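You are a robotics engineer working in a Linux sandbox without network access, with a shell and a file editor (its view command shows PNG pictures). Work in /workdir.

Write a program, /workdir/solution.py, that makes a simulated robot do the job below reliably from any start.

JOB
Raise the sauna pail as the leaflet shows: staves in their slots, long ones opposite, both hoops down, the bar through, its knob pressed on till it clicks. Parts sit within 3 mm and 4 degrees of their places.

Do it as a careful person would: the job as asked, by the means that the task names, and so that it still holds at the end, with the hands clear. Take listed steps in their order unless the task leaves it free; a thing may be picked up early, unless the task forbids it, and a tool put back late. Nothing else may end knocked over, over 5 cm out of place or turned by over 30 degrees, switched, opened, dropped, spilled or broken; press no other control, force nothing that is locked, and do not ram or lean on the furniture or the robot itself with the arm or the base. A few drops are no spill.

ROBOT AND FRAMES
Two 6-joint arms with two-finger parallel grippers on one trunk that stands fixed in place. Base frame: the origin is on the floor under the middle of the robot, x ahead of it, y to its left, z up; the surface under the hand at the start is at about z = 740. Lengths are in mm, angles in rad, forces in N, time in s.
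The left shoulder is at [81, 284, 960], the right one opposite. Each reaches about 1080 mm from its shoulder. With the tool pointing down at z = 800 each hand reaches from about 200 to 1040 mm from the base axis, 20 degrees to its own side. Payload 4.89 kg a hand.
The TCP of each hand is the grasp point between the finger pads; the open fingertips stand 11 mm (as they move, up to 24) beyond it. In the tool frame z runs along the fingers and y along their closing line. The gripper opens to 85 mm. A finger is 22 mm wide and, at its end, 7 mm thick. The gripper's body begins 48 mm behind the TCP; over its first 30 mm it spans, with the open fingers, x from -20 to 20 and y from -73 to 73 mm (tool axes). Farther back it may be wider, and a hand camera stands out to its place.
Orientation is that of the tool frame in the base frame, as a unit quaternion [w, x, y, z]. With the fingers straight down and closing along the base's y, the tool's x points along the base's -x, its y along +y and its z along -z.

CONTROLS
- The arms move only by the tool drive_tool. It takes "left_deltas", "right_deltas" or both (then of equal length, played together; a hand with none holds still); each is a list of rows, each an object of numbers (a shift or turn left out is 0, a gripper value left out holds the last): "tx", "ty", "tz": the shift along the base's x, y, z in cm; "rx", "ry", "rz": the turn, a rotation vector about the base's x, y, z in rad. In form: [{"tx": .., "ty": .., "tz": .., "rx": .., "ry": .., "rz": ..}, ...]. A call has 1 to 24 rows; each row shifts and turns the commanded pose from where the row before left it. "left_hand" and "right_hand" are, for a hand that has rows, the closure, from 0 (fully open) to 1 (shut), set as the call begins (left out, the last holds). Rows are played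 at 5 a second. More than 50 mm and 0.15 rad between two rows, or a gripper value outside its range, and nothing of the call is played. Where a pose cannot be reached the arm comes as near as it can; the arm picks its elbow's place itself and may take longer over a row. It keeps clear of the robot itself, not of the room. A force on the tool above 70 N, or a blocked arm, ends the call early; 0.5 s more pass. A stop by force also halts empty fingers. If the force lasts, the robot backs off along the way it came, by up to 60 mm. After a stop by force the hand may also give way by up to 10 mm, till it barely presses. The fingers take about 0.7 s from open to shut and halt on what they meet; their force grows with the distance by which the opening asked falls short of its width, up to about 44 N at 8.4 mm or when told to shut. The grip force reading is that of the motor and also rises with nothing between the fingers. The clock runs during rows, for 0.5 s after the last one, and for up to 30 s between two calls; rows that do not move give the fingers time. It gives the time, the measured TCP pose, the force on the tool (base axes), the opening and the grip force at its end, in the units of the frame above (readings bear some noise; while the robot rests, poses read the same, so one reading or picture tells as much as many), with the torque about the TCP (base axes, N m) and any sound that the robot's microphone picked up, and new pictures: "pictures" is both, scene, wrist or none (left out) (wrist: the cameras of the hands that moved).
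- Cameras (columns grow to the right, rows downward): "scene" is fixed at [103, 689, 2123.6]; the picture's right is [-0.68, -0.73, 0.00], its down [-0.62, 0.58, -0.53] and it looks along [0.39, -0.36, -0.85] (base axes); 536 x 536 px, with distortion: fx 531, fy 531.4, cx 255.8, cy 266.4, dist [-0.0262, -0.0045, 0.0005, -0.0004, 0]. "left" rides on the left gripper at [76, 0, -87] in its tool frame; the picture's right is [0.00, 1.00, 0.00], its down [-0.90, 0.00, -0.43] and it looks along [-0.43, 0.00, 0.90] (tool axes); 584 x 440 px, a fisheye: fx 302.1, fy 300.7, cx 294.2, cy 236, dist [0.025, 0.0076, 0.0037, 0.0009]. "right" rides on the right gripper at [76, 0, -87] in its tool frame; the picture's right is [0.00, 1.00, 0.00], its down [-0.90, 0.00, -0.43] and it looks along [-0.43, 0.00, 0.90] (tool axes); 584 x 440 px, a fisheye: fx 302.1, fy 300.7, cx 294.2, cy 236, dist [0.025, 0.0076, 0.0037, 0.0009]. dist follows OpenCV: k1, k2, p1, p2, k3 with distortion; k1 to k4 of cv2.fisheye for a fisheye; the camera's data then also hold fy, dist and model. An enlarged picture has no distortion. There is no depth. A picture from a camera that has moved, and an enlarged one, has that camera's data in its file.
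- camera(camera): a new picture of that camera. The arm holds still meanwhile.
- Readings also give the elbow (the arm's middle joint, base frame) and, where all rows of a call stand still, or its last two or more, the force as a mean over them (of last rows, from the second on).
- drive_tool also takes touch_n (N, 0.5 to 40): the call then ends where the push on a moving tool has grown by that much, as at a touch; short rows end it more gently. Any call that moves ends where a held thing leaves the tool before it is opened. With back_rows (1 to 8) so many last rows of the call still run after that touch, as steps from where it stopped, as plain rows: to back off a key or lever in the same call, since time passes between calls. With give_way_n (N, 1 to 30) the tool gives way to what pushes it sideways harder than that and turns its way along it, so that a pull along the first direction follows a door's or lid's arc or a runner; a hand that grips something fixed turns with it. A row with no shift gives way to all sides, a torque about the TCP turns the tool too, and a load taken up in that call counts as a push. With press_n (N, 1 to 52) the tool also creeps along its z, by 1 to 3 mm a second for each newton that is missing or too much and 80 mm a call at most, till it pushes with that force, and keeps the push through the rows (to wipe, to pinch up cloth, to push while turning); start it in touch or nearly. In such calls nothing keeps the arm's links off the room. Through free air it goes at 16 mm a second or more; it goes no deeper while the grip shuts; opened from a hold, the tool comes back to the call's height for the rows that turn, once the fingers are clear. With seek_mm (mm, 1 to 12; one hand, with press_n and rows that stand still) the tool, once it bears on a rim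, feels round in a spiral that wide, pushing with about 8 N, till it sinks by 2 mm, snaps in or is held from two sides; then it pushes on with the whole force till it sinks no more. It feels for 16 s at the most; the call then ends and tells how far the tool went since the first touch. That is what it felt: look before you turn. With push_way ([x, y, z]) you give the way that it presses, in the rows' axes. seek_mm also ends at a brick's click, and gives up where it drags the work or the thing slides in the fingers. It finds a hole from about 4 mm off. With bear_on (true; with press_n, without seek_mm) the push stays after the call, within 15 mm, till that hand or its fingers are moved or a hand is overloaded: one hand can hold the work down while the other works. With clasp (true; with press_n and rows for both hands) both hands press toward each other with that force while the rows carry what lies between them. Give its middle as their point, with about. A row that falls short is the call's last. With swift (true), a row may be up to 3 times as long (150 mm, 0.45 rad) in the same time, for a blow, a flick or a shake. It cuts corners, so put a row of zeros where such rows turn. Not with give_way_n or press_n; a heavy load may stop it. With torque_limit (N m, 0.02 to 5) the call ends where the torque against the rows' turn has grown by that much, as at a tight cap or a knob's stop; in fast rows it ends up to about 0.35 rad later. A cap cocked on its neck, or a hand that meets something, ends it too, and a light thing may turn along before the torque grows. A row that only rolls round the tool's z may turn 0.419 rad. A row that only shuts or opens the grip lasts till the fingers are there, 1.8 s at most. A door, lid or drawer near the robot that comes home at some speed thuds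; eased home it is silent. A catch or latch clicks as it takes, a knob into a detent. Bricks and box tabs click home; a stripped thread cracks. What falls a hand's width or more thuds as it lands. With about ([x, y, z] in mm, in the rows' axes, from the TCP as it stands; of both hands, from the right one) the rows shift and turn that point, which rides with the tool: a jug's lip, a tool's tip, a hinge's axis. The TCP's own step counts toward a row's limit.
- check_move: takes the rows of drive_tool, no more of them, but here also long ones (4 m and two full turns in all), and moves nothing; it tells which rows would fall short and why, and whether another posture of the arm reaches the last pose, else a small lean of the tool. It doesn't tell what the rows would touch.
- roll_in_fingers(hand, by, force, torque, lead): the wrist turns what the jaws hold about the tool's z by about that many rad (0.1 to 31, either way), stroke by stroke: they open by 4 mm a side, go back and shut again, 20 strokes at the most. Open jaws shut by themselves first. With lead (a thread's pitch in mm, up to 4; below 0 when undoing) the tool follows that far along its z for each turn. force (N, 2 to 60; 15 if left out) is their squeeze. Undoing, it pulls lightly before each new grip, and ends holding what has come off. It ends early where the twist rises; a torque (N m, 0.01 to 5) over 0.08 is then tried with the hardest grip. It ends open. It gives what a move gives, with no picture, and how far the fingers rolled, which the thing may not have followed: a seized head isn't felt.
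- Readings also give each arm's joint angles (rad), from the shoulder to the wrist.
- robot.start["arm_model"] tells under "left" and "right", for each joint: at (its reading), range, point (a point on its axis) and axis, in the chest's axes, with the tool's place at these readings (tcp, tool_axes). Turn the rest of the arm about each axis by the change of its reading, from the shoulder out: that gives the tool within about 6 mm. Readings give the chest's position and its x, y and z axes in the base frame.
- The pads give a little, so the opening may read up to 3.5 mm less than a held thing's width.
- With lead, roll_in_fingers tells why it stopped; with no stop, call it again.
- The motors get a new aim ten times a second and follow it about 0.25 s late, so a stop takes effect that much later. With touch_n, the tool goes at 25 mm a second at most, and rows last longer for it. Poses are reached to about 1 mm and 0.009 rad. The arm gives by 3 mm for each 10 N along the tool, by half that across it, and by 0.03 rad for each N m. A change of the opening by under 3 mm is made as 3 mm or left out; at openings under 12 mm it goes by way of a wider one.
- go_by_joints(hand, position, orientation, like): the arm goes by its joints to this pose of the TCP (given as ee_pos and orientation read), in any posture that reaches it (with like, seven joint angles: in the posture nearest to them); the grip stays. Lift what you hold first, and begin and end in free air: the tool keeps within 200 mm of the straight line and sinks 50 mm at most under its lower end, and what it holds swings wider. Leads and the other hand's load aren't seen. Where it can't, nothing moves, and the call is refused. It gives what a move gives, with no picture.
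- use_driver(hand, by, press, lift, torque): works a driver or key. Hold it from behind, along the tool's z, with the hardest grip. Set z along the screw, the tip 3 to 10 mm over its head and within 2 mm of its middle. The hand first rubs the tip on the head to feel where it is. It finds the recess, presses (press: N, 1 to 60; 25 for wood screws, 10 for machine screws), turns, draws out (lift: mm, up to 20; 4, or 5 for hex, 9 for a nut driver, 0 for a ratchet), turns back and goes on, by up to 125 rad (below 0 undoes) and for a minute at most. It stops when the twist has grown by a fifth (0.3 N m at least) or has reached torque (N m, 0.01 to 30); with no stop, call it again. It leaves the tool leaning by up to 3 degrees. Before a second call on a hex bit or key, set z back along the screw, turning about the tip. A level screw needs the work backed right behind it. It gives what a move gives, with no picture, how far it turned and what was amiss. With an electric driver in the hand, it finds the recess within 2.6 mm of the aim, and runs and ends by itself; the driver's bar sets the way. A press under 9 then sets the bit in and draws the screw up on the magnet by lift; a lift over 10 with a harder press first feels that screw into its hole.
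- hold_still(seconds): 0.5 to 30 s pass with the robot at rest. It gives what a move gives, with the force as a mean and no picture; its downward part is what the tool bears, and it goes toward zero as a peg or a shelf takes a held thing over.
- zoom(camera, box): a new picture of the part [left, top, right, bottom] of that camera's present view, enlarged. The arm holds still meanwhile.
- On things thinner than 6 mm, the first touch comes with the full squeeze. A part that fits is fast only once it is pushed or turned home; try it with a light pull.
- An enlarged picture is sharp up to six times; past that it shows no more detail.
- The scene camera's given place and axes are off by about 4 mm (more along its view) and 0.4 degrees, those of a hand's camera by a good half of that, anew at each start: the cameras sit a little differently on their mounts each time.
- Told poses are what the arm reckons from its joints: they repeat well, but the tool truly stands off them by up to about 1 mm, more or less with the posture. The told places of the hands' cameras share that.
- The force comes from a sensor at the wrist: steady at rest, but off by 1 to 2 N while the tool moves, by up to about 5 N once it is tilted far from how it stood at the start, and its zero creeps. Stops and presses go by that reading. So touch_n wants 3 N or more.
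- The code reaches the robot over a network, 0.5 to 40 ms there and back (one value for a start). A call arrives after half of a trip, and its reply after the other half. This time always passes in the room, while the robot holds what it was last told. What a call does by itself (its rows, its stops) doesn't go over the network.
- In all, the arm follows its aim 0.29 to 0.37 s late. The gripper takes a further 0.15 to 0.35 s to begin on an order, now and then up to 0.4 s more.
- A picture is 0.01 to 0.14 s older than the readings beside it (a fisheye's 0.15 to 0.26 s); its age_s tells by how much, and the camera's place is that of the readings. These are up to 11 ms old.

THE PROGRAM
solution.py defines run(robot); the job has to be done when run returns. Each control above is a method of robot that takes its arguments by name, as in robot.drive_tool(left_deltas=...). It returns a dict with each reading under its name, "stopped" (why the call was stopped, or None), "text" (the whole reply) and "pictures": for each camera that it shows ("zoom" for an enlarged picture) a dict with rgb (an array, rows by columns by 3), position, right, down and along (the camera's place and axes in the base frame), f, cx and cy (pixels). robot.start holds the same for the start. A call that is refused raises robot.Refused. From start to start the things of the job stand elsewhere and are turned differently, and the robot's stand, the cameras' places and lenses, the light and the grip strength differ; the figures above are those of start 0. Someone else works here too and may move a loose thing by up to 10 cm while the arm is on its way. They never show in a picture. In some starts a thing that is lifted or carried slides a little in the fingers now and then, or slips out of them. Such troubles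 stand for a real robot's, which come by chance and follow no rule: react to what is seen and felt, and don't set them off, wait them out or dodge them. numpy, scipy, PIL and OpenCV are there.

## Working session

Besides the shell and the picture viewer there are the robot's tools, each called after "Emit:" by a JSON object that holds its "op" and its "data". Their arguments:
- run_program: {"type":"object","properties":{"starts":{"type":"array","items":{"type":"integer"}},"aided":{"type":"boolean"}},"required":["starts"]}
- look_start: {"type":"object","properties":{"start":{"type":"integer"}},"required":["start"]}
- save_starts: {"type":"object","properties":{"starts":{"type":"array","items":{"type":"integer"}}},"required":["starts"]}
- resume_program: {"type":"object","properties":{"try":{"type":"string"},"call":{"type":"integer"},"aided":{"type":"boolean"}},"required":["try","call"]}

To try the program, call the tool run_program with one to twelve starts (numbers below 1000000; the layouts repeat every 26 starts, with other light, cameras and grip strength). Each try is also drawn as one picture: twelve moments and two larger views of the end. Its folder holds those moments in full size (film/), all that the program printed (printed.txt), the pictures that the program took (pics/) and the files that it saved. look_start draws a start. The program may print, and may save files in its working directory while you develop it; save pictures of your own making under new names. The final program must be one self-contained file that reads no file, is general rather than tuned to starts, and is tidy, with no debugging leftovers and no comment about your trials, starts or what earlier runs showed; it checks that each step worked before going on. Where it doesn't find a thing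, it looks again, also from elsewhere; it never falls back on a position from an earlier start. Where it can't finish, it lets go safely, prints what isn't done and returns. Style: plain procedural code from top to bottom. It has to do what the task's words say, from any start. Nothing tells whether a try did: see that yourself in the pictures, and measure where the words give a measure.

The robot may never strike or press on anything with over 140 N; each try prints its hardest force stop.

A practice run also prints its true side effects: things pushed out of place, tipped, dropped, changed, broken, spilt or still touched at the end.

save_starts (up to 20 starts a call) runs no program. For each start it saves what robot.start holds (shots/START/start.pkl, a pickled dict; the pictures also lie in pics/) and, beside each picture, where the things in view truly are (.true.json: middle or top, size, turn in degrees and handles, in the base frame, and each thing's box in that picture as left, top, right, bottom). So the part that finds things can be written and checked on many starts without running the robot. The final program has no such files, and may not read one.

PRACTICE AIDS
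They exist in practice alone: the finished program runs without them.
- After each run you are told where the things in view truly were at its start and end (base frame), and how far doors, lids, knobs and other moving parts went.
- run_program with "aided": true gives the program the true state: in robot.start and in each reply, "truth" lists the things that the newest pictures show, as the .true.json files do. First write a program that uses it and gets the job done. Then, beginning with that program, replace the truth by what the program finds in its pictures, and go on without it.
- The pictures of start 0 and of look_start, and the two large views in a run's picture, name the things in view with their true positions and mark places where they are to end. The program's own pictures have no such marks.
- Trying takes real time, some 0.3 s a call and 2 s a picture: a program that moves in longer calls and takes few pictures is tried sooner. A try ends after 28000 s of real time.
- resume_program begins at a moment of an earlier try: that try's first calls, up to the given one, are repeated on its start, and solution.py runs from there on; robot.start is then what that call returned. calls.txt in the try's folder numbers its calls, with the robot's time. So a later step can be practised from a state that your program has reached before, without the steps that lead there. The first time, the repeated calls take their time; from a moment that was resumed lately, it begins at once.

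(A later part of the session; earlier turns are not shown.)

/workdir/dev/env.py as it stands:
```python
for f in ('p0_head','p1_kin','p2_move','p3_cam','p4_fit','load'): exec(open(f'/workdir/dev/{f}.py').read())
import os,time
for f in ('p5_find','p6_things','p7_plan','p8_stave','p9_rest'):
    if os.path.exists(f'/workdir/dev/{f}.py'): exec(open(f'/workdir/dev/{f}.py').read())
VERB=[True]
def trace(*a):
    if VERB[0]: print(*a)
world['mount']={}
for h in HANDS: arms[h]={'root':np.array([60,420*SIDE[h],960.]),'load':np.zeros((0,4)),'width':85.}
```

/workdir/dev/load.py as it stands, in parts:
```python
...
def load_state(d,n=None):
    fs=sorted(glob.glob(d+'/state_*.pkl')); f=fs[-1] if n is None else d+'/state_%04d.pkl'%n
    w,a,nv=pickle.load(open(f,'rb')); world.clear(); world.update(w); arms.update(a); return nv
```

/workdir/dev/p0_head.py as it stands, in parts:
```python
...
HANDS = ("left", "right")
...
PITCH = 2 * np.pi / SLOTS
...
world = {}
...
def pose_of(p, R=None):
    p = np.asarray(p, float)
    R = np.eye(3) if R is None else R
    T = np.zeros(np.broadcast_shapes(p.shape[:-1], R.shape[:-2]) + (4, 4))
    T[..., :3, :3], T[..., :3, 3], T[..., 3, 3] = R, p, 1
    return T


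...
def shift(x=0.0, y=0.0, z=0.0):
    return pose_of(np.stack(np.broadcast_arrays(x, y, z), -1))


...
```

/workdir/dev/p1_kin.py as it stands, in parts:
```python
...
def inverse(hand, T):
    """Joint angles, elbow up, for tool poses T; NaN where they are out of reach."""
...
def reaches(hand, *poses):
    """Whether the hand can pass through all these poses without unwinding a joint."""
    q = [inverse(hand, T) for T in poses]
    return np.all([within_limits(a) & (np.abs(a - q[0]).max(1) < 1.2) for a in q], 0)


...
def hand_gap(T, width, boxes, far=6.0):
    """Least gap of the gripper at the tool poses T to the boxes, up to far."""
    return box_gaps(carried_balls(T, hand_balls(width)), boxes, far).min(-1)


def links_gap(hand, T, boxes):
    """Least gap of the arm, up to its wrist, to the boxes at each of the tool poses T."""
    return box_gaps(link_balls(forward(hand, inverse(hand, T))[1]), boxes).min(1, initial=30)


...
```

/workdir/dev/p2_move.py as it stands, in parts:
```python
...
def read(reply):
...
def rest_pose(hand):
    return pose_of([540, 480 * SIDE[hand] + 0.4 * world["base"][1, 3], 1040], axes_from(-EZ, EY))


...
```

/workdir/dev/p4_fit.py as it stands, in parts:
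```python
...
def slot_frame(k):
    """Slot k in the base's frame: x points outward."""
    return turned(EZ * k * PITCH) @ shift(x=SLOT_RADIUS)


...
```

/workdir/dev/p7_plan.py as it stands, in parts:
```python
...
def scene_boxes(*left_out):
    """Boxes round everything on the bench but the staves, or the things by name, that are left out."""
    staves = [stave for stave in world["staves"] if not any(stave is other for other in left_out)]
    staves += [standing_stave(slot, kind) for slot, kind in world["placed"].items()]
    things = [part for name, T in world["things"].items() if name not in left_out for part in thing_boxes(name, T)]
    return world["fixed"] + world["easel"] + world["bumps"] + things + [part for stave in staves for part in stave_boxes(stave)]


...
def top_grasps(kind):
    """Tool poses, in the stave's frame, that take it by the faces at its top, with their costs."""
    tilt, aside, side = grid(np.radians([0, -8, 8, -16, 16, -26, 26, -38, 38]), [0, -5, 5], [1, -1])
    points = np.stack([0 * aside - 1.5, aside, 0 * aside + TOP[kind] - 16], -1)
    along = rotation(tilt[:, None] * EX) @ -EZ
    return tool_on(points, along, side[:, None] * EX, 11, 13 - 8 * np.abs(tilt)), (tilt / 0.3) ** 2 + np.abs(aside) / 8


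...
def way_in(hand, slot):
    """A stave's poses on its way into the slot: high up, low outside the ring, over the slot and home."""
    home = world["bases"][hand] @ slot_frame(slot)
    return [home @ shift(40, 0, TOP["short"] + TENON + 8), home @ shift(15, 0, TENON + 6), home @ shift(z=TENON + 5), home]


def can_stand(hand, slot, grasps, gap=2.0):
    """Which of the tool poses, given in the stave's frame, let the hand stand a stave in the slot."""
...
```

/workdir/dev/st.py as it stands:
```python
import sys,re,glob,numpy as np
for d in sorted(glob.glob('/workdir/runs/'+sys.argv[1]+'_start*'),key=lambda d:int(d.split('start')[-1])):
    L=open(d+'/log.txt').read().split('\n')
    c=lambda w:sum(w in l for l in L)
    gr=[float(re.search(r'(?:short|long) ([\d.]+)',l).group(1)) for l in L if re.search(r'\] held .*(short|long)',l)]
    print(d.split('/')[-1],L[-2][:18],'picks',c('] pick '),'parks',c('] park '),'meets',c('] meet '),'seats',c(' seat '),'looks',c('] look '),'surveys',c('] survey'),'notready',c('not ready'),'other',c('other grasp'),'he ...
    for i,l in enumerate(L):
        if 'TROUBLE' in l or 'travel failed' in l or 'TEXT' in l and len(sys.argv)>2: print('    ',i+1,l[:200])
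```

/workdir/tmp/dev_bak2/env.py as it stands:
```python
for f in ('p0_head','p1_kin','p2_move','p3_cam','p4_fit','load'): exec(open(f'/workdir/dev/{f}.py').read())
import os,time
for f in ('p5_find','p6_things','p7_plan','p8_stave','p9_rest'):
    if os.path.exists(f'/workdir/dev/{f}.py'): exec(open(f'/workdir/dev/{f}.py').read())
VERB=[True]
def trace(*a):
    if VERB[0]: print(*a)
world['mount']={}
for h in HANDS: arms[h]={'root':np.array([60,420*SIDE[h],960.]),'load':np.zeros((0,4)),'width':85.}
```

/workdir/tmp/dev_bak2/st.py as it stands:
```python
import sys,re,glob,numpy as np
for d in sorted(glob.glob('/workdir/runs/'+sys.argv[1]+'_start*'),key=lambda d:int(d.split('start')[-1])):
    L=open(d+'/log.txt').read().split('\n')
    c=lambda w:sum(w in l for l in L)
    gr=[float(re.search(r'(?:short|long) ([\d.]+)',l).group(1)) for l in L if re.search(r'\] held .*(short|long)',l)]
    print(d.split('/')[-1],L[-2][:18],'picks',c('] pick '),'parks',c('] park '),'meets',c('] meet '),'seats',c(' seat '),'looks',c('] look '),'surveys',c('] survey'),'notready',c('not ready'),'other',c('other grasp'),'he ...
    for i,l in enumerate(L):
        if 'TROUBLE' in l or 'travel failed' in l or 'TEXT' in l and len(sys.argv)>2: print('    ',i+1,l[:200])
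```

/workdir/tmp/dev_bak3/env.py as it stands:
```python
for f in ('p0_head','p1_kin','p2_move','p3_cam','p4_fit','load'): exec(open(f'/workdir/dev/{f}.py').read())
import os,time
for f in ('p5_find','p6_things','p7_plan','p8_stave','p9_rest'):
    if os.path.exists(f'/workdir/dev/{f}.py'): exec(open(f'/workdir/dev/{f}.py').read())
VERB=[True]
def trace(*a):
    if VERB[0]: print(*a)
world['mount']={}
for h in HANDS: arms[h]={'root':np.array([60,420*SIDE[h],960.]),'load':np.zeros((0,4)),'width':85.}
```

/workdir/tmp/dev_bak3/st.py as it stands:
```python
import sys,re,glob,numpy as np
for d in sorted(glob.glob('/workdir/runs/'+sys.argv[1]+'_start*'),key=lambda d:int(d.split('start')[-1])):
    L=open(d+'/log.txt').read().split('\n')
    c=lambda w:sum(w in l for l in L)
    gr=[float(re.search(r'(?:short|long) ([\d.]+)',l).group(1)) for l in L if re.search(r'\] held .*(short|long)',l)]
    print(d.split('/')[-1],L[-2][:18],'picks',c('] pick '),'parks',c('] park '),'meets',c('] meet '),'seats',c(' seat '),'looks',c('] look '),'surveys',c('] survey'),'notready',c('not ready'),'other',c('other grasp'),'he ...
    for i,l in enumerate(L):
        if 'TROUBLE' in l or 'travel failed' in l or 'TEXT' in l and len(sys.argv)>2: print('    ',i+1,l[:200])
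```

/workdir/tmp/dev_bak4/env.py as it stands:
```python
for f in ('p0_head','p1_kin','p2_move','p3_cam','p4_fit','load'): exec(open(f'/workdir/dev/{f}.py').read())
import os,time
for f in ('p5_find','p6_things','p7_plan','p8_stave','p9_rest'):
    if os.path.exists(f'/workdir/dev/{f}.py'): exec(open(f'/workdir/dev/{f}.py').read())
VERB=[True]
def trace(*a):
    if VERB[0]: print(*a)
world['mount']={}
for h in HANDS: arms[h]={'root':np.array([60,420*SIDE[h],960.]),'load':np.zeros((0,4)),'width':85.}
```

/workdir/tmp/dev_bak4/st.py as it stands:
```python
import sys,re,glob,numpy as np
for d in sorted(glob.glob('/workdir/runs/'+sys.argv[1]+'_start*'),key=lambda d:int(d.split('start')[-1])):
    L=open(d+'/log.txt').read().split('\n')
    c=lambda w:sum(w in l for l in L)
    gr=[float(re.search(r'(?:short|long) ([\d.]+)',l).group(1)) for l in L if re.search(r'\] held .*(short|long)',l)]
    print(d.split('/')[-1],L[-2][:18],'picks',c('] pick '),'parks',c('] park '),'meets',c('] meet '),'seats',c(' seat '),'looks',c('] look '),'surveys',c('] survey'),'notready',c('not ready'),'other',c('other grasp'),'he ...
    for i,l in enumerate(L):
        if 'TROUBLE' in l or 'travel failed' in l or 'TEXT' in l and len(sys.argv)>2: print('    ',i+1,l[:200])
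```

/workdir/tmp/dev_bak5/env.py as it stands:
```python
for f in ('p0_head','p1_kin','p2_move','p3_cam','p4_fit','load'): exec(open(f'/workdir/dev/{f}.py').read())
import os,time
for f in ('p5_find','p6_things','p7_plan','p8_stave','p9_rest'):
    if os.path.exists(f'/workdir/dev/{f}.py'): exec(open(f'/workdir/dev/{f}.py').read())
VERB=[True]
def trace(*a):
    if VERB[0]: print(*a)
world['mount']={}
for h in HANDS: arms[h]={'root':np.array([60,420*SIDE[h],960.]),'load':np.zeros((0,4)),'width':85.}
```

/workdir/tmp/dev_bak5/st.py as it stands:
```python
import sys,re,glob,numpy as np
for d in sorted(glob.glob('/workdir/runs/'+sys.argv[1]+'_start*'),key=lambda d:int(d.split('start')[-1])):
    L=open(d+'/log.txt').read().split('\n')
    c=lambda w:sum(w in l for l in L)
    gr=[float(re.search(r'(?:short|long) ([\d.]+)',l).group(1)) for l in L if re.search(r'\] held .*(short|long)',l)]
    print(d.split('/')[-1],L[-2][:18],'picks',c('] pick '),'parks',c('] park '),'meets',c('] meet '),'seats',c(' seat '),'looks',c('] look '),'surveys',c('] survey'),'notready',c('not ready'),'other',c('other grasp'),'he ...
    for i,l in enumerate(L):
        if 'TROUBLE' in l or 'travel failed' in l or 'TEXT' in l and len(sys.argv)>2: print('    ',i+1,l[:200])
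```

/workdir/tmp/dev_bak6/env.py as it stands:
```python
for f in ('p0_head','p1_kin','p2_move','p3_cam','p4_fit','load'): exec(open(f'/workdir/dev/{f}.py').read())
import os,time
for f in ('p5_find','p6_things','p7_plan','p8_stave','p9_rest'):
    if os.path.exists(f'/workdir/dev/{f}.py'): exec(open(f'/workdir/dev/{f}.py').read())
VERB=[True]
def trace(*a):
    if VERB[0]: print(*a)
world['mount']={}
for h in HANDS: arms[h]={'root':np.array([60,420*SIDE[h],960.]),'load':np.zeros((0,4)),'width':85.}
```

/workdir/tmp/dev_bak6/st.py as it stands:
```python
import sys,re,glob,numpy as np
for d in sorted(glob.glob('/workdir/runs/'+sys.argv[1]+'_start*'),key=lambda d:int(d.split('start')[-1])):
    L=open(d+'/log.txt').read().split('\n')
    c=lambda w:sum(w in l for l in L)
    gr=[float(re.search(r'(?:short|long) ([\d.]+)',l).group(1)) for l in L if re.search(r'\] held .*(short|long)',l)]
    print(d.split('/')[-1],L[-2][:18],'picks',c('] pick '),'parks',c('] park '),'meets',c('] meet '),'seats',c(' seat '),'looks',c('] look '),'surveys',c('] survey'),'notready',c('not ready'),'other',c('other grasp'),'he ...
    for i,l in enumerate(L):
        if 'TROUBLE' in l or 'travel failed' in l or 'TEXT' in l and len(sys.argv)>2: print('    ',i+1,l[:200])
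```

```bash
cd /workdir; python3 dev/st.py 024 | cut -c1-190 | head -90
```

```text
024_start50 [1059.6|1430|  91] picks 3 parks 0 meets 81 seats 2 looks 3 surveys 1 notready 0 other 0 heldgrade min/med 0.67 0.78
     221 [ 736.9|1070|  77] TROUBLE the arms found no way
     229 [ 759.6|1098|  78] TROUBLE the arms found no way
024_start51 [1691.7|2261| 164] picks 23 parks 2 meets 17 seats 16 looks 20 surveys 2 notready 0 other 0 heldgrade min/med 0.71 0.78
     67 [ 241.4| 486|  59] TROUBLE the part didn't stay in the fingers
024_start52 [1151.7|1590| 107] picks 6 parks 1 meets 85 seats 4 looks 6 surveys 1 notready 0 other 0 heldgrade min/med 0.68 0.81
     245 [ 835.9|1226|  96] TROUBLE the arms found no way
024_start53 [2126.0|2729| 173] picks 24 parks 3 meets 53 seats 16 looks 24 surveys 1 notready 10 other 0 heldgrade min/med 0.57 0.77
     75 [ 279.6| 554|  78] TROUBLE the part isn't where it was
     201 [ 833.6|1217| 106] TROUBLE the arms found no way
     212 [ 875.7|1265| 109] TROUBLE the arms found no way
     391 [1608.4|2098| 149] travel failed {'right': array([ 719.97, -379.86,  913.95]), 'left': array([ 636.38, -350.66,  983.68])} {'right': array([-0.19,  0.82,  0.95,  1.17,  1.45,  0.12]
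     392 [1608.4|2098| 149] TROUBLE the arms found no way
     409 [1677.1|2172| 152] TROUBLE the stave wasn't felt where it was seen
024_start54 [1127.4|1741| 105] picks 3 parks 1 meets 71 seats 1 looks 3 surveys 1 notready 4 other 0 heldgrade min/med 0.6 0.73
     94 [ 349.2| 683|  70] travel failed {'left': array([ 703.09, -173.11, 1069.23]), 'right': array([ 632.22, -349.87,  981.07])} {'left': array([0.61, 1.06, 0.18, 1.35, 1.65, 0.61]), 'righ
     95 [ 349.2| 683|  70] TROUBLE the arms found no way
     96 [ 364.4| 703|  72] travel failed {'left': array([ 703.09, -173.11, 1069.23]), 'right': array([ 632.22, -349.87,  981.07])} {'left': array([0.61, 1.06, 0.18, 1.35, 1.65, 0.61]), 'righ
     97 [ 364.4| 703|  72] TROUBLE the arms found no way
     106 [ 430.1| 794|  77] travel failed {'left': array([ 703.17, -173.11, 1069.58]), 'right': array([ 579.16, -293.91,  985.46])} {'left': array([0.61, 1.07, 0.16, 1.34, 1.65, 0.61]), 'rig
     107 [ 430.1| 794|  77] TROUBLE the arms found no way
     128 [ 531.9| 936|  81] travel failed {'left': array([ 702.82, -173.11, 1070.42]), 'right': array([ 605.11, -335.28,  979.31])} {'left': array([0.61, 1.06, 0.16, 1.34, 1.65, 0.61]), 'rig
     129 [ 531.9| 936|  81] TROUBLE the arms found no way
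     150 [ 637.0|1080|  87] travel failed {'left': array([ 702.49, -173.11, 1069.83]), 'right': array([ 605.11, -335.28,  979.31])} {'left': array([0.61, 1.06, 0.17, 1.34, 1.65, 0.61]), 'rig
     151 [ 637.0|1080|  87] TROUBLE the arms found no way
     230 [ 913.3|1452|  97] TROUBLE the arms found no way
024_start55 [1771.0|2407| 161] picks 27 parks 2 meets 19 seats 21 looks 28 surveys 1 notready 0 other 0 heldgrade min/med 0.66 0.78
     104 [ 405.6| 717|  79] TROUBLE the part slipped out of the right hand
     152 [ 606.5| 941|  93] TROUBLE the part slipped out of the left hand
     200 [ 808.0|1180| 105] TROUBLE the part slipped out of the left hand
     248 [1018.2|1409| 117] TROUBLE the part didn't stay in the fingers
     255 [1051.5|1447| 123] TROUBLE the part didn't stay in the fingers
     286 [1144.1|1562| 131] TROUBLE a stave didn't go into its slot
024_start56 [1989.9|2669| 179] picks 22 parks 2 meets 30 seats 24 looks 23 surveys 2 notready 7 other 0 heldgrade min/med 0.6 0.765
     116 [ 420.1| 749|  67] TROUBLE a stave didn't go into its slot
     132 [ 474.5| 825|  72] TROUBLE a stave didn't go into its slot
     137 [ 514.7| 883|  77] TROUBLE a stave didn't go into its slot
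     152 [ 568.0| 956|  81] TROUBLE a stave didn't go into its slot
     167 [ 623.4|1032|  85] TROUBLE a stave didn't go into its slot
024_start57 [1677.5|2226| 168] picks 22 parks 1 meets 18 seats 16 looks 22 surveys 2 notready 0 other 0 heldgrade min/med 0.72 0.8
     115 [ 478.2| 787|  79] TROUBLE the stave wasn't felt where it was seen
     121 [ 503.7| 812|  82] TROUBLE the part didn't stay in the fingers
     125 [ 544.6| 852|  87] TROUBLE the stave wasn't felt where it was seen
024_start58 [1866.4|2537| 259] picks 25 parks 3 meets 20 seats 17 looks 26 surveys 4 notready 3 other 0 heldgrade min/med 0.63 0.8
     60 [ 197.6| 461|  57] TROUBLE the fingers met something on their way down
     71 [ 251.7| 521|  66] TROUBLE the fingers met something on their way down
     74 [ 278.1| 545|  69] TROUBLE the stave wasn't felt where it was seen
024_start59 [1103.0|1639|  95] picks 3 parks 2 meets 51 seats 0 looks 3 surveys 1 notready 24 other 0 heldgrade min/med 0.58 0.79
024_start60 [1521.5|2059| 142] picks 25 parks 1 meets 16 seats 16 looks 22 surveys 1 notready 0 other 0 heldgrade min/med 0.74 0.81
     74 [ 275.5| 547|  62] TROUBLE the part isn't where it was
     103 [ 406.6| 699|  75] travel failed {'right': array([785.6 , 116.03, 937.4 ])} {'right': array([0.56, 1.11, 0.43, 1.66, 1.84, 2.46])} 248
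     106 [ 406.6| 703|  78] travel failed {'right': array([845.82,  98.44, 876.21])} {'right': array([ 0.39,  1.3 ,  0.19,  1.6 ,  1.38, -1.22])} 248
     107 [ 406.6| 703|  78] TROUBLE the arms found no way
     108 [ 413.7| 710|  80] travel failed {'left': array([ 790.65,   21.34, 1038.44])} {'left': array([ 0.46,  0.86,  0.67,  1.62,  2.  , -2.75])} 250
     109 [ 413.7| 714|  82] travel failed {'left': array([ 684.15,  139.58, 1029.73])} {'left': array([ 0.23,  0.29,  1.71,  2.44,  1.59, -2.49])} 250
     110 [ 413.7| 716|  84] travel failed {'left': array([ 866.75,  196.4 , 1055.05])} {'left': array([ 0.05,  0.88,  0.53,  1.43,  1.38, -2.71])} 250
     111 [ 413.7| 716|  84] TROUBLE no place to look from
     112 [ 421.4| 725|  87] travel failed {'left': array([ 540.,  460., 1040.]), 'right': array([ 540., -500., 1040.])} {'left': array([-0.37, -0.04,  1.87,  1.84,  1.57, -0.37]), 'right': a
     252 [1027.1|1406| 118] TROUBLE the fingers met something on their way down
     270 [1113.3|1500| 123] TROUBLE the fingers met something on their way down
024_start61 [1433.6|1954| 159] picks 20 parks 1 meets 16 seats 16 looks 18 surveys 2 notready 0 other 0 heldgrade min/med 0.63 0.79
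     339 [1330.6|1859| 150] TROUBLE a part can't be taken where it is
     342 [1338.4|1867| 151] TROUBLE a part can't be taken where it is
     345 [1351.6|1879| 152] TROUBLE a part can't be taken where it is
     348 [1364.6|1891| 153] TROUBLE a part can't be taken where it is
     351 [1377.5|1902| 154] TROUBLE a part can't be taken where it is
     354 [1390.2|1914| 155] TROUBLE a part can't be taken where it is
     357 [1403.2|1926| 156] TROUBLE a part can't be taken where it is
     360 [1416.4|1939| 158] TROUBLE a part can't be taken where it is
     363 [1429.5|1951| 159] TROUBLE a part can't be taken where it is
```

```bash
cd /workdir; for s in 50 52 54 59; do echo == $s; tail -14 runs/024_start$s/log.txt | cut -c1-230; done
```

```text
== 50
[1006.2|1374|  89] held left right views 207 short 0.85 [ 0.62 -1.04  0.64] [-0.15  0.4   0.31] w 14.0 [17.28  0.59  0.57  0.54]
[1011.6|1379|  89]    taken 34.8 [-0.7 -1.1  0.8] [ 1.7  3.3 -0.5]
[1014.3|1382|  89] meet right [ 689.84 -330.07  913.61] [ 0.19  0.85 -0.49] [ 0.27 -0.52 -0.81] grasp [ 0.  0. -3.] [0. 0. 1.] 14.0
[1017.7|1387|  89] held right left views 209 short 0.78 [-0.28  0.05 -0.54] [ 0.09 -1.01  0.58] w 34.8 [17.47  0.53  0.5   0.45]
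[1022.6|1392|  90]    taken 14.0 [1.9 0.3 1. ] [-2.   0.3 -1.7]
[1025.1|1394|  90] meet left [ 689.84 -330.07  913.61] [ 0.05 -0.77 -0.64] [-0.04  0.64 -0.77] grasp [-12.01   0.    44.  ] [1. 0. 0.] 35.0
[1028.8|1400|  90] held left right views 211 short 0.84 [ 0.8  -0.3   0.95] [ 0.34  0.35 -0.57] w 14.0 [17.78  0.51  0.66  0.54]
[1034.4|1406|  90]    taken 34.8 [-1.6 -0.4  0. ] [ 2.5  2.9 -1.2]
[1037.1|1409|  90] meet right [ 689.84 -330.07  913.61] [ 0.19  0.85 -0.49] [ 0.27 -0.52 -0.81] grasp [ 0.  0. -3.] [0. 0. 1.] 14.0
[1040.5|1413|  90] held right left views 213 short 0.79 [-0.17 -0.26 -0.93] [-0.17 -0.75  0.76] w 34.8 [17.91  0.52  0.53  0.46]
[1045.5|1417|  91]    taken 14.0 [1.5 0.1 1.7] [-2.   0.6 -2.1]
[1053.6|1425|  91]    touched left left 94.7 [1.9 2.3 0. ]
[1056.3|1427|  91]    TEXT ['heard: thud'] {}
[1059.6|1430|  91] END 798
== 52
[1104.2|1540| 105] meet left [770.28 329.8  914.04] [-0.04 -0.79 -0.62] [ 0.45  0.54 -0.71] grasp [ 0.  0. -3.] [0. 0. 1.] 14.0
[1105.5|1543| 105] held left right views 237 short 0.7 [ 0.96  0.2  -1.34] [ 0.05 -0.18  3.14] w 34.9 [19.13  0.47  0.53  0.43]
[1110.3|1547| 106]    taken 14.4 [-2.6  0.8  0.2] [-1.2 -1.2 -0.4]
[1112.9|1550| 106] meet right [770.28 329.8  914.04] [ 0.47  0.61 -0.64] [ 0.02 -0.73 -0.68] grasp [-12.01   0.    44.  ] [1. 0. 0.] 35.0
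[1114.4|1553| 106] held right left views 239 short 0.76 [-0.01  0.4   1.68] [-0.02 -0.44 -1.42] w 14.0 [19.37  0.45  0.53  0.5 ]
[1119.9|1558| 106]    taken 34.9 [-3.1  0.2  0.5] [ 0.2 -0.8  0.9]
[1122.3|1560| 106] meet left [770.28 329.8  974.04] [ 0.03 -0.69 -0.73] [ 0.48  0.65 -0.59] grasp [ 0.  0. -3.] [0. 0. 1.] 14.0
[1123.8|1563| 106] held left right views 241 short 0.87 [-0.16  0.17 -1.68] [0.22 0.18 1.64] w 34.9 [19.7   0.59  0.62  0.54]
[1128.6|1567| 106]    taken 14.0 [-3.1 -0.4  0.7] [-0.4 -0.8  0.6]
[1131.2|1570| 106] meet right [770.28 329.8  914.04] [ 0.47  0.61 -0.64] [ 0.02 -0.73 -0.68] grasp [-12.01   0.    44.  ] [1. 0. 0.] 35.0
[1132.7|1573| 106] held right left views 243 short 0.82 [-1.    0.15  1.49] [-0.25  0.44 -0.28] w 14.0 [19.9   0.48  0.53  0.46]
[1138.2|1579| 106]    taken 34.9 [-4.   0.6  0.6] [ 1.1 -1.8  0.5]
[1145.6|1586| 107]    touched left left 23.7 [-0.7 -0.5  0.9]
[1151.7|1590| 107] END 904
== 54
[1075.8|1673| 104] held left right views 193 long 0.74 [1.34 0.79 0.59] [ 0.02 -0.69  0.  ] w 10.3 [12.25  0.43  0.46  0.56]
[1080.8|1680| 104]    taken 13.9 [-0.3 -1.6  3. ] [ 0.1 -0.2 -9.1]
[1083.3|1683| 104] meet right [639.01 179.41 973.92] [ 0.21  0.96 -0.18] [-0.15 -0.99  0.06] grasp [ -1.5   -6.69 175.  ] [ 0.    0.14 -0.99] 11.0
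[1085.5|1687| 104] held right left views 195 long 0.79 [ 0.97 -0.67 -0.84] [-0.19 -0.34 -0.14] w 13.9 [12.49  0.58  0.5   0.48]
[1090.5|1692| 104]    taken 10.3 [ 0.2  0.4 -8.4] [-0.6 -2.3  1.8]
[1093.2|1696| 104] meet left [719.01 179.41 973.92] [-0.39 -0.91  0.12] [ 0.42  0.87 -0.25] grasp [ 0.  0. -3.] [0. 0. 1.] 14.0
[1096.2|1702| 104] held left right views 197 long 0.73 [1.31 0.06 1.19] [ 0.14 -0.55  0.  ] w 10.3 [12.64  0.45  0.45  0.52]
[1101.2|1709| 104]    taken 13.9 [-0.7 -2.1  2.2] [ 0.4 -0.4 -9. ]
[1104.8|1714| 104] meet right [639.01 179.41 973.92] [ 0.18  0.95 -0.23] [-0.11 -0.99  0.12] grasp [ -1.5   -6.69 175.  ] [ 0.    0.14 -0.99] 11.0
[1106.7|1718| 105] held right left views 199 long 0.69 [ 0.3  -0.24 -0.78] [-0.12 -0.11  1.27] w 13.9 [12.82  0.62  0.48  0.52]
[1111.7|1723| 105]    taken 10.3 [ 0.8  0.3 -8.3] [-0.6 -1.7  1.6]
[1121.0|1736| 105]    touched left left 73.3 [ 1.2 -0.3 -8.2]
[1122.2|1738| 105]    TEXT ['heard: thud'] {'left_hand': 0.7058823529411764}
[1127.4|1741| 105] END 750
== 59
[1039.3|1560|  94]    taken 13.9 [-2.   0.6  1.9] [ 1.3 -0.9  0.7]
[1042.2|1563|  94] meet left [ 720.24 -180.49  973.86] [ 0.21 -0.97 -0.1 ] [-0.15  0.99 -0.03] grasp [ -1.5    6.69 175.  ] [ 0.   -0.14 -0.99] 11.0
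[1047.1|1569|  94] held left right views 191 long 0.83 [ 0.35 -0.3  -1.59] [ 0.9  -0.42  0.58] w 13.9 [16.66  0.44  0.56  0.52]
[1051.9|1575|  94]    taken 10.6 [-0.9 -3.6  0.2] [1.3 2.2 0.9]
[1061.5|1590|  94] held right right views 193 long 0.8 [3.15 0.48 0.77] [-0.74 -0.98  0.01] w 10.6 [16.91  0.6   0.51  0.47]
[1061.5|1590|  95]    not ready after look
[1061.5|1590|  95] meet right [ 640.24 -180.49  973.86] [-0.76  0.65 -0.02] [ 0.79 -0.6  -0.09] grasp [ 0.  0. -3.] [0. 0. 1.] 14.0
[1069.1|1602|  95] held right left views 195 long 0.61 [-1.52 -0.13 -0.64] [-0.2   0.98 -0.  ] w 10.6 [16.92  0.35  0.43  0.48]
[1074.2|1607|  95]    taken 13.9 [-1.5  0.3  2.4] [ 0.8 -0.4  1.1]
[1076.8|1610|  95] meet left [ 720.24 -180.49  973.86] [ 0.21 -0.97 -0.1 ] [-0.15  0.99 -0.03] grasp [ -1.5    6.69 175.  ] [ 0.   -0.14 -0.99] 11.0
[1081.7|1617|  95] held left right views 197 long 0.83 [ 0.21 -0.12 -1.21] [ 1.16 -0.52  0.45] w 13.9 [17.27  0.46  0.49  0.51]
[1086.9|1621|  95]    taken 10.6 [-1.9 -3.4  0.2] [1.9 2.4 1.7]
[1097.4|1635|  95]    touched right left 63.9 [ 0.2 -3.2  0. ]
[1103.0|1639|  95] END 672
```

```bash
cd /workdir; grep -n "def way_in" -A4 tmp/dev_bak5/p7_plan.py; diff <(sed -n '/^def meeting_pose/,/^def watching/p' tmp/dev_bak5/p7_plan.py) <(sed -n '/^def meeting_pose/,/^def watching/p' dev/p7_plan.py); for s in 50 52 53 54 56 58 59; do echo == $s; grep -n "=== slot\|\] meet \|not ready" runs/024_start$s/log.txt | awk '/=== slot/{if(p)print p, n, r; p=$0; n=0; r=0} /meet/{n++} /not ready/{r++} END{print p,n,r}' | awk '$(NF-1)>2' | cut -c1-120; done
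```

```text
169:def way_in(hand, slot):
170-    """A stave's poses on its way into the slot: high up, low outside the ring, over the slot and home."""
171-    home = world["bases"][hand] @ slot_frame(slot)
172-    return [home @ shift(15, 0, TOP["short"] + TENON + 8), home @ shift(15, 0, TENON + 6), home @ shift(z=TENON + 5), home]
173-
12c12
<     cost = (T[:, 2, 3] - base[2]) / 100 - (T[:, 0, 3] - base[0]) / 300
---
>     cost = (T[:, 2, 3] - base[2]) / 100 - (T[:, 0, 3] - base[0]) / 120
== 50
62:[ 220.3| 460|  55] === slot 3 short calls 138 79 0
== 52
71:[ 239.1| 528|  65] === slot 3 short calls 156 3 0
104:[ 392.7| 700|  77] === slot 13 short calls 253 79 0
== 53
87:[ 337.4| 633|  83] === slot 3 short calls 213 37 10
== 54
56:[ 188.7| 458|  60] === slot 12 long calls 117 70 4
== 56
36:[  68.2| 291|  48] === slot 4 long calls 61 15 7
== 58
126:[ 582.2| 970| 171] === slot 3 short calls 364 5 2
== 59
36:[  69.7| 303|  47] === slot 4 long calls 61 51 24
```

```bash
cd /workdir; sed -n 40,75p runs/024_start59/log.txt | cut -c1-250
```

```text
[ 120.2| 348|  50]    shut 34.6 [0.4 0.3 1. ]
[ 122.7| 351|  50] park left [925.1  369.51 763.26] [ 0.21 -0.   -0.98] [-1. -0.  0.]
[ 129.1| 357|  50]    touched left left 5.8 [ 0.5 -0.3  1.6]
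[ 138.4| 373|  53] look left [770.99 178.99] views 41 left 15 [('s', 770.0, 179.0, 748.0, 0.87), ('s', 863.0, 83.0, 747.0, 0.83), ('l', 799.0, 272.0, 769.0, 0.83), ('s', 885.0, 203.0, 747.0, 0.88)]
[ 138.4| 373|  53] pick left short [769.94 178.74 747.66] 4.6 (np.float64(78.0), array([0., 0.]), np.float64(6.1)) 46.0
[ 145.5| 379|  53]    check view 44 0.89 [ 0.05 -0.14 -0.08]
[ 151.5| 383|  53]    shut 34.3 [0.5 0.1 0.4]
[ 154.0| 386|  53] park left [945.23 483.53 763.51] [-0.  0. -1.] [ 0.5  -0.87 -0.  ]
[ 160.8| 393|  53]    touched left left 4.9 [0.  0.1 1.6]
[ 170.9| 406|  56] look right [867.13 -61.88] views 45 left 14 [('s', 770.0, -77.0, 747.0, 0.79), ('l', 867.0, -62.0, 776.0, 0.84), ('s', 864.0, 83.0, 747.0, 0.83)]
[ 170.9| 406|  56] pick left long [867.01 -61.99 775.95] 0.9 (np.float64(78.0), array([-12.,   0.]), np.float64(5.0)) 55.0
[ 182.9| 414|  57]    check view 48 0.89 [ 0.39 -0.    0.87]
[ 188.9| 418|  57]    shut 34.6 [-0.4  0.4  0.3]
[ 191.4| 421|  57] meet left [ 720.24 -180.49  913.86] [-0.21 -0.53 -0.82] [ 0.37  0.71 -0.61] grasp [ -1.5    6.69 175.  ] [ 0.   -0.14 -0.99] 11.0
[ 195.8| 426|  57] held left right views 49 long 0.83 [ 0.5  -1.29  0.65] [-0.24 -0.01 -0.32] w 34.6 [0.86 0.5  0.47 0.43]
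[ 200.7| 431|  57]    taken 10.6 [ 0.5 -2.2  0.1] [ 0.5  0.8 -0.4]
[ 207.1| 441|  57] held right right views 51 long 0.79 [1.9  0.98 0.35] [-0.12 -0.61 -0.  ] w 10.6 [1.15 0.59 0.52 0.49]
[ 207.1| 441|  57]    not ready after look
[ 207.1| 441|  57] meet right [ 640.24 -180.49  973.86] [-0.76  0.65 -0.02] [ 0.8  -0.59 -0.1 ] grasp [ 0.  0. -3.] [0. 0. 1.] 14.0
[ 215.0| 453|  58] held right left views 53 long 0.67 [-0.53  1.08 -0.13] [ 0.27  0.63 -0.  ] w 10.6 [1.23 0.43 0.43 0.46]
[ 220.1| 459|  58]    taken 13.9 [-0.2  1.1  3.7] [ 0.2 -2.2 -0.5]
[ 222.6| 462|  58] meet left [ 720.24 -180.49  973.86] [ 0.21 -0.97 -0.1 ] [-0.16  0.99 -0.03] grasp [ -1.5    6.69 175.  ] [ 0.   -0.14 -0.99] 11.0
[ 227.5| 470|  58] held left right views 55 long 0.84 [ 0.27 -1.19 -1.18] [ 0.14 -0.24  0.19] w 13.9 [1.61 0.49 0.51 0.53]
[ 232.6| 475|  58]    taken 10.6 [ 0.8 -3.4  0.4] [0.4 1.1 1.3]
[ 242.2| 490|  58] held right right views 57 long 0.81 [ 1.34 -0.4   0.33] [-0.56 -0.22 -0.  ] w 10.6 [1.89 0.58 0.46 0.48]
[ 242.2| 490|  58]    not ready after look
[ 242.2| 490|  58] meet right [ 640.24 -180.49  973.86] [-0.76  0.65 -0.02] [ 0.8  -0.59 -0.09] grasp [ 0.  0. -3.] [0. 0. 1.] 14.0
[ 249.9| 501|  59] held right left views 59 long 0.8 [ 0.59  1.76 -0.14] [ 0.51 -0.17 -0.01] w 10.6 [2.11 0.5  0.47 0.55]
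[ 255.4| 507|  59]    taken 13.9 [-1.1  1.1  3. ] [ 1.  -1.9  0.1]
[ 257.9| 509|  59] meet left [ 720.24 -180.49  973.86] [ 0.21 -0.97 -0.1 ] [-0.16  0.99 -0.02] grasp [ -1.5    6.69 175.  ] [ 0.   -0.14 -0.99] 11.0
[ 262.8| 517|  59] held left right views 61 long 0.83 [ 0.35 -1.98 -1.35] [ 0.03 -0.11  0.4 ] w 13.9 [2.39 0.64 0.54 0.52]
[ 268.1| 522|  59]    taken 10.6 [-0.3 -3.2  0.2] [1.1 1.3 1.2]
[ 277.9| 538|  60] held right right views 63 long 0.8 [ 1.37 -0.39  0.85] [-0.65 -0.09 -0.01] w 10.6 [2.55 0.58 0.46 0.48]
[ 277.9| 538|  60]    not ready after look
[ 277.9| 538|  60] meet right [ 640.24 -180.49  973.86] [-0.76  0.65 -0.02] [ 0.8  -0.59 -0.08] grasp [ 0.  0. -3.] [0. 0. 1.] 14.0
[ 285.5| 550|  60] held right left views 65 long 0.82 [ 0.55  1.73 -0.36] [ 0.58 -0.3  -0.  ] w 10.6 [2.79 0.51 0.47 0.5 ]
```

```bash
cd /workdir; cat > tmp/reach.py <<'E'
exec(open('/workdir/dev/env.py').read())
VERB[0]=False
B={}
for d in sorted(glob.glob('/workdir/runs/0[12][0-9]_start*')):
    fs=sorted(glob.glob(d+'/state_*.pkl'))
    if not fs or d.split('/')[-1][:3] not in('018','020','024'): continue
    w,a,nv=pickle.load(open(fs[0],'rb'))
    print(d.split('/')[-1],w['base'][:3,3].round(0),a['left']['root'].round(0),end=' | ')
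    B[tuple((w['base'][:2,3]/10).round())]=d
print()
for key,d in sorted(B.items()):
    load_state(d,int(sorted(glob.glob(d+'/state_*.pkl'))[0][-8:-4]))
    for out in (15,40):
        row=[]
        for slot in range(16):
            kind='long' if slot in(4,12) else 'short'; g,c=top_grasps(kind); s=''
            for hand in HANDS:
                home=world['bases'][hand]@slot_frame(slot)
                Ts=[home,home@shift(z=19),home@shift(15,0,20),home@shift(out,0,131)]
                ok=reaches(hand,*[T@g for T in Ts])&(c<0.4)
                b=inverse(hand,Ts[-1]@g)[:,2]
                s+='-' if not ok.any() else str(min(9,int(b[ok].max()*10)))
            row.append(s)
        print(key,out,' '.join(row))
E
python3 tmp/reach.py | sed 's/np.float64//g'
```

```text
018_start26 [760.  99. 764.] [ 60. 420. 960.] | 018_start27 [ 710. -149.  764.] [ 60. 420. 960.] | 018_start29 [710.  50. 764.] [ 60. 420. 960.] | 018_start30 [711.  50. 764.] [ 60. 420. 960.] | 018_start31 [710.  -1. 764.] [ 60. 420. 960.] | 018_start32 [ 710. -151.  764.] [ 60. 420. 960.] | 018_start33 [710.  49. 764.] [ 60. 420. 960.] | 018_start34 [760. -50. 764.] [ 60. 420. 960.] | 018_start36 [711.  -0. 764.] [ 60. 420. 960.] | 018_start37 [761. -50. 764.] [ 60. 420. 960.] | 020_start38 [ 711. -100.  764.] [ 60. 420. 960.] | 020_start39 [760.  50. 764.] [ 60. 420. 960.] | 020_start40 [710.  -0. 764.] [ 60. 420. 960.] | 020_start41 [760. -49. 764.] [ 60. 420. 960.] | 020_start42 [710.  -0. 764.] [ 60. 420. 960.] | 020_start43 [710. -51. 764.] [ 60. 420. 960.] | 020_start44 [710.  -0. 764.] [ 60. 420. 960.] | 020_start45 [ 711. -100.  764.] [ 60. 420. 960.] | 020_start46 [ 710. -150.  764.] [ 60. 420. 960.] | 020_start47 [710. -50. 764.] [ 60. 420. 960.] | 020_start48 [ 710. -101.  764.] [ 60. 420.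 960.] | 020_start49 [ 760. -101.  764.] [ 60. 420. 960.] | 024_start50 [ 760. -100.  764.] [ 60. 420. 960.] | 024_start51 [ 760. -150.  764.] [ 60. 420. 960.] | 024_start52 [760. 100. 764.] [ 60. 420. 960.] | 024_start53 [ 710. -150.  764.] [ 60. 420. 960.] | 024_start54 [709. -51. 764.] [ 60. 420. 960.] | 024_start55 [710.  50. 764.] [ 60. 420. 960.] | 024_start56 [710.  49. 764.] [ 60. 420. 960.] | 024_start57 [710.   0. 764.] [ 60. 420. 960.] | 024_start58 [ 710. -150.  764.] [ 60. 420. 960.] | 024_start59 [710.  50. 764.] [ 60. 420. 960.] | 024_start60 [760. -50. 764.] [ 60. 420. 960.] | 024_start61 [760.  -1. 764.] [ 60. 420. 960.] | 
((71.0), (-15.0)) 15 -9 -8 69 89 89 99 99 99 99 99 79 39 -9 -9 -9 -9
((71.0), (-15.0)) 40 -8 -6 58 89 99 99 99 99 99 99 69 -9 -9 -9 -9 -9
((71.0), (-10.0)) 15 -8 47 78 99 99 99 99 99 99 99 99 69 -9 -9 -9 -9
((71.0), (-10.0)) 40 -7 35 76 98 99 99 99 99 99 99 99 69 -9 -9 -9 -9
((71.0), (-5.0)) 15 37 65 96 98 98 99 99 99 99 99 99 89 39 39 -9 -9
((71.0), (-5.0)) 40 -6 53 84 96 97 99 99 99 99 99 99 89 -9 -9 -9 -8
((71.0), (-0.0)) 15 55 83 93 96 96 99 99 99 99 99 99 99 69 69 39 38
((71.0), (-0.0)) 40 33 7- 9- 94 95 99 99 99 99 99 99 99 59 49 -9 -7
((71.0), (5.0)) 15 73 9- 9- 93 93 98 99 99 99 99 99 99 89 89 69 56
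((71.0), (5.0)) 40 5- 8- 9- 9- 9- 98 99 99 99 99 99 99 79 69 48 35
((76.0), (-15.0)) 15 -6 -5 -6 58 59 89 89 89 89 79 49 -9 -9 -9 -9 -8
((76.0), (-15.0)) 40 -4 -2 -5 67 68 99 99 99 99 79 49 -9 -9 -9 -9 -7
((76.0), (-10.0)) 15 -5 -3 45 77 77 99 99 99 99 99 79 39 -9 -9 -9 -7
((76.0), (-10.0)) 40 -2 -- 42 76 87 99 99 99 99 99 79 29 -9 -9 -9 -6
((76.0), (-5.0)) 15 -3 2- 6- 95 96 99 99 99 99 99 99 69 -9 -9 -9 -6
((76.0), (-5.0)) 40 -- -- 6- 93 94 99 99 99 99 99 99 69 -9 -9 -8 -5
((76.0), (-0.0)) 15 -- 5- 8- 9- 93 98 99 99 99 99 99 89 39 -9 -8 -5
((76.0), (-0.0)) 40 -- 3- 7- 9- 9- 98 99 99 99 99 99 89 -9 -9 -7 -3
((76.0), (5.0)) 15 3- 6- 9- 9- 9- 96 99 99 99 99 99 99 69 59 -6 -2
((76.0), (5.0)) 40 -- 5- 8- 9- 9- 96 99 99 99 99 99 99 49 39 -6 --
((76.0), (10.0)) 15 5- 7- 9- 9- 9- 93 97 99 99 99 99 99 77 77 54 3-
((76.0), (10.0)) 40 2- 6- 9- 9- 9- 92 97 99 99 99 99 99 78 67 24 --
```

```bash
cd /workdir; cat > tmp/cs.py <<'E'
exec(open('/workdir/dev/env.py').read())
VERB[0]=False
for s,n,slot in((50,138,3),(52,253,13),(53,213,3),(54,117,12),(56,61,4),(58,364,3)):
    load_state(f'/workdir/runs/024_start{s}',n)
    kind='long' if slot in(4,12) else 'short'; g,c=top_grasps(kind)
    print(s,world['base'][:3,3],world['placed'],len(world['bumps']))
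    for hand in HANDS:
        high,low,over,home=(T@g for T in way_in(hand,slot)); boxes=scene_boxes()
        r=reaches(hand,home,over,low,high)
        gaps=np.array([hand_gap(T,w,boxes) for T,w in((home,22),(shift(z=20)@home,22),(shift(z=50)@home,22),(low,11),(shift(z=30)@low,11))]).min(0)
        lg=np.where(r,links_gap(hand,np.where(r[:,None,None],home,rest_pose(hand)),boxes),-99)
        print('  ',hand,'reach',r.sum(),'gap',(r&(gaps>2)).sum(),gaps[r].max(initial=-9).round(1),'links',(r&(gaps>2)&(lg>10)).sum(),lg.max().round(1),can_stand(hand,slot,g).sum(), 'q',inverse(hand,high[0]),inverse(hand,high[1]))
E
python3 tmp/cs.py; sed -n 62,80p runs/024_start50/log.txt | cut -c1-220
```

```text
50 [ 759.84 -100.07  763.61] {4: 'long', 12: 'long'} 0
   left reach 15 gap 0 -0.5 links 0 30.0 0 q [[ 0.34  0.97  0.5   1.47  1.57 -0.05]] [[0.34 0.97 0.5  1.47 1.57 3.09]]
   right reach 30 gap 0 -0.2 links 0 30.0 0 q [[0.37 1.04 0.36 1.4  1.57 0.76]] [[ 0.37  1.04  0.36  1.4   1.57 -2.38]]
52 [760.28  99.8  764.04] {4: 'long', 12: 'long', 3: 'short', 2: 'short'} 0
   left reach 30 gap 0 -0.1 links 0 30.0 0 q [[ 0.37  1.04  0.36  1.4   1.57 -2.38]] [[0.37 1.04 0.36 1.4  1.57 0.76]]
   right reach 15 gap 0 -0.9 links 0 30.0 0 q [[0.34 0.97 0.5  1.47 1.57 3.09]] [[ 0.34  0.97  0.5   1.47  1.57 -0.05]]
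53 [ 709.97 -149.86  763.95] {4: 'long', 12: 'long'} 0
   left reach 17 gap 1 3.4 links 1 30.0 1 q [[0.42 0.89 0.64 1.53 1.57 0.02]] [[ 0.42  0.89  0.64  1.53  1.57 -3.12]]
   right reach 42 gap 8 6.0 links 8 30.0 8 q [[0.33 0.76 0.88 1.64 1.57 0.73]] [[ 0.33  0.76  0.88  1.64  1.57 -2.42]]
54 [709.01 -50.59 763.92] {4: 'long'} 0
   left reach 20 gap 20 6.0 links 20 30.0 20 q [[ 0.59   nan   nan   nan  1.57 -2.55]] [[0.59  nan  nan  nan 1.57 0.59]]
   right reach 42 gap 42 6.0 links 42 30.0 42 q [[ 0.17  0.46  1.18  1.65  1.57 -2.96]] [[0.17 0.46 1.18 1.65 1.57 0.18]]
56 [710.11  49.5  763.92] {} 0
   left reach 39 gap 39 6.0 links 39 30.0 39 q [[0.17 0.47 1.17 1.64 1.57 0.17]] [[ 0.17  0.47  1.17  1.64  1.57 -2.98]]
   right reach 20 gap 20 6.0 links 20 30.0 20 q [[0.59  nan  nan  nan 1.57 0.59]] [[ 0.59   nan   nan   nan  1.57 -2.56]]
58 [ 710.18 -150.39  763.86] {12: 'long', 4: 'long', 13: 'short'} 0
   left reach 17 gap 1 3.0 links 1 30.0 1 q [[0.42 0.89 0.64 1.53 1.57 0.03]] [[ 0.42  0.89  0.64  1.53  1.57 -3.12]]
   right reach 42 gap 8 6.0 links 8 30.0 8 q [[0.33 0.76 0.88 1.64 1.57 0.73]] [[ 0.33  0.76  0.88  1.64  1.57 -2.41]]
[ 220.3| 460|  55] === slot 3 short calls 138
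[ 231.8| 475|  59] look right [ 924.18 -118.52] views 57 left 14 [('s', 924.0, -119.0, 747.0, 0.8), ('s', 894.0, -5.0, 747.0, 0.77), ('s', 911.0, -57.0, 747.0, 0.77)]
[ 231.8| 477|  61] pick right short [ 924.   -119.43  746.64] 5.7 (np.float64(18.0), array([0., 0.]), np.float64(5.0)) 55.0
[ 241.2| 484|  61]    check view 60 0.87 [ 0.35 -0.51  0.09]
[ 246.4| 488|  61]    shut 34.0 [-0.5 -0.4  1. ]
[ 248.9| 491|  61] meet right [769.84 129.93 913.61] [-0.02  0.68 -0.74] [ 0.3  -0.7  -0.65] grasp [ 0.  0. -3.] [0. 0. 1.] 14.0
[ 254.5| 499|  61] held right left views 61 short 0.79 [ 1.21  0.48 -0.45] [ 0.19 -0.06 -1.16] w 34.0 [0.82 0.57 0.49 0.46]
[ 259.4| 504|  61]    taken 14.0 [1.2 1.9 1.8] [-1.4  1.  -1.5]
[ 261.9| 507|  61] meet left [769.84 129.93 973.61] [ 0.4  -0.62 -0.67] [ 0.03  0.74 -0.67] grasp [-12.01   0.    44.  ] [1. 0. 0.] 35.0
[ 263.5| 510|  61] held left right views 63 short 0.75 [ 0.7  -0.86  1.29] [-0.5  -0.11  0.46] w 14.0 [0.99 0.54 0.46 0.52]
[ 269.1| 515|  61]    taken 34.8 [-2.8 -1.2  0.7] [ 1.9  2.7 -0.2]
[ 271.8| 518|  62] meet right [769.84 129.93 913.61] [-0.02  0.68 -0.74] [ 0.3  -0.69 -0.66] grasp [ 0.  0. -3.] [0. 0. 1.] 14.0
[ 273.3| 521|  62] held right left views 65 short 0.77 [-1.06  0.3  -1.71] [ 0.4  -0.71 -0.53] w 34.8 [1.23 0.54 0.51 0.42]
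[ 278.3| 526|  62]    taken 14.0 [1.4 1.8 1.3] [-1.2  0.7  0. ]
[ 281.0| 528|  62] meet left [769.84 129.93 973.61] [ 0.4  -0.62 -0.67] [ 0.03  0.74 -0.67] grasp [-12.01   0.    44.  ] [1. 0. 0.] 35.0
[ 282.5| 532|  62] held left right views 67 short 0.76 [0.51 0.24 1.93] [0.54 0.35 0.59] w 14.0 [1.45 0.53 0.51 0.56]
[ 287.9| 537|  62]    taken 34.8 [-3.9 -1.8  0.6] [3.3 3.5 0.2]
[ 290.6| 539|  62] meet right [769.84 129.93 913.61] [-0.02  0.68 -0.74] [ 0.3  -0.7  -0.65] grasp [ 0.  0. -3.] [0. 0. 1.] 14.0
[ 292.1| 543|  62] held right left views 69 short 0.78 [-0.81 -0.53 -1.84] [-0.4  -0.78 -0.53] w 34.8 [1.66 0.56 0.55 0.49]
```

```bash
cd /workdir; cat > tmp/reach2.py <<'E'
exec(open('/workdir/dev/env.py').read())
VERB[0]=False
load_state('/workdir/runs/024_start57',61)
world.update(staves=[],things={},bumps=[],fixed=[],easel=[])
order=[4,12,3,2,1,13,14,15,0,5,6,7,11,10,9,8]
print(order)
for bx in(710,760,790):
  for by in(-150,-100,-50,0,50,100,150):
    world['base']=pose_of([bx,by,764.]); world['bases']={h:world['base'] for h in HANDS}; world['placed']={}
    row=[]
    for slot in order:
        kind='long' if slot in(4,12) else 'short'; g,c=top_grasps(kind); s=''; boxes=scene_boxes()
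        out=15 if np.cos(slot*PITCH)>0.3 else 40
        for hand in HANDS:
            home=world['bases'][hand]@slot_frame(slot)
            home,over,low,high=[T@g for T in(home,home@shift(z=19),home@shift(15,0,20),home@shift(out,0,131))]
            ok=reaches(hand,home,over,low,high)
            gaps=np.array([hand_gap(T,w,boxes) for T,w in((home,22),(shift(z=20)@home,22),(shift(z=50)@home,22),(low,11),(shift(z=30)@low,11))]).min(0)
            ok&=gaps>2
            b=inverse(hand,high)[:,2]
            s+='-' if not ok.any() else str(min(9,int(b[ok].max()*10)))
        row.append(s); world['placed'][slot]=kind
    print(bx,'%4d'%by,' '.join(row))
E
python3 tmp/reach2.py
```

```text
[4, 12, 3, 2, 1, 13, 14, 15, 0, 5, 6, 7, 11, 10, 9, 8]
710 -150 99 59 -8 89 88 -9 -9 -9 69 99 99 99 99 99 99 99
710 -100 99 89 46 98 97 -9 -9 -9 89 99 99 99 99 99 99 99
710  -50 99 99 64 97 96 -9 -9 39 99 99 99 99 99 99 99 99
710    0 99 99 8- 94 95 -8 49 59 99 99 99 99 99 99 99 99
710   50 99 99 9- 9- 93 46 79 69 99 99 99 99 99 99 99 99
710  100 98 99 9- 9- 9- 64 89 79 98 99 99 99 99 99 99 99
710  150 95 99 9- 9- 9- 8- 98 88 96 99 99 99 99 99 99 99
760 -150 99 -9 -5 57 55 -8 -9 -9 -9 99 99 99 99 99 99 99
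760 -100 99 59 -2 76 73 -7 -9 -9 48 99 99 99 99 99 99 99
760  -50 99 89 2- 83 8- -6 -9 -9 68 99 99 99 99 99 99 99
760    0 99 99 5- 9- 9- -5 -9 -9 77 99 99 99 99 99 99 99
760   50 98 99 6- 9- 9- -2 38 -8 86 99 99 99 99 99 99 99
760  100 95 99 7- 9- 9- 2- 67 37 84 99 99 99 99 99 99 99
760  150 9- 99 8- 9- 9- 5- 75 55 9- 99 99 99 99 99 99 99
790 -150 99 -9 -- 25 -2 -6 -9 -9 -7 99 99 99 89 99 99 99
790 -100 99 49 -- 53 4- -5 -9 -9 -7 99 99 99 99 99 99 99
790  -50 99 79 -- 7- 6- -4 -9 -8 36 99 99 99 99 99 99 99
790    0 99 99 -- 8- 7- -- -8 -7 55 99 99 99 99 99 99 99
790   50 97 99 4- 9- 8- -- -7 -6 63 99 99 99 99 99 99 99
790  100 94 99 5- 9- 9- -- 35 -4 7- 99 99 99 99 99 99 99
790  150 9- 99 6- 9- 9- -- 52 2- 7- 98 99 99 99 99 99 99
```

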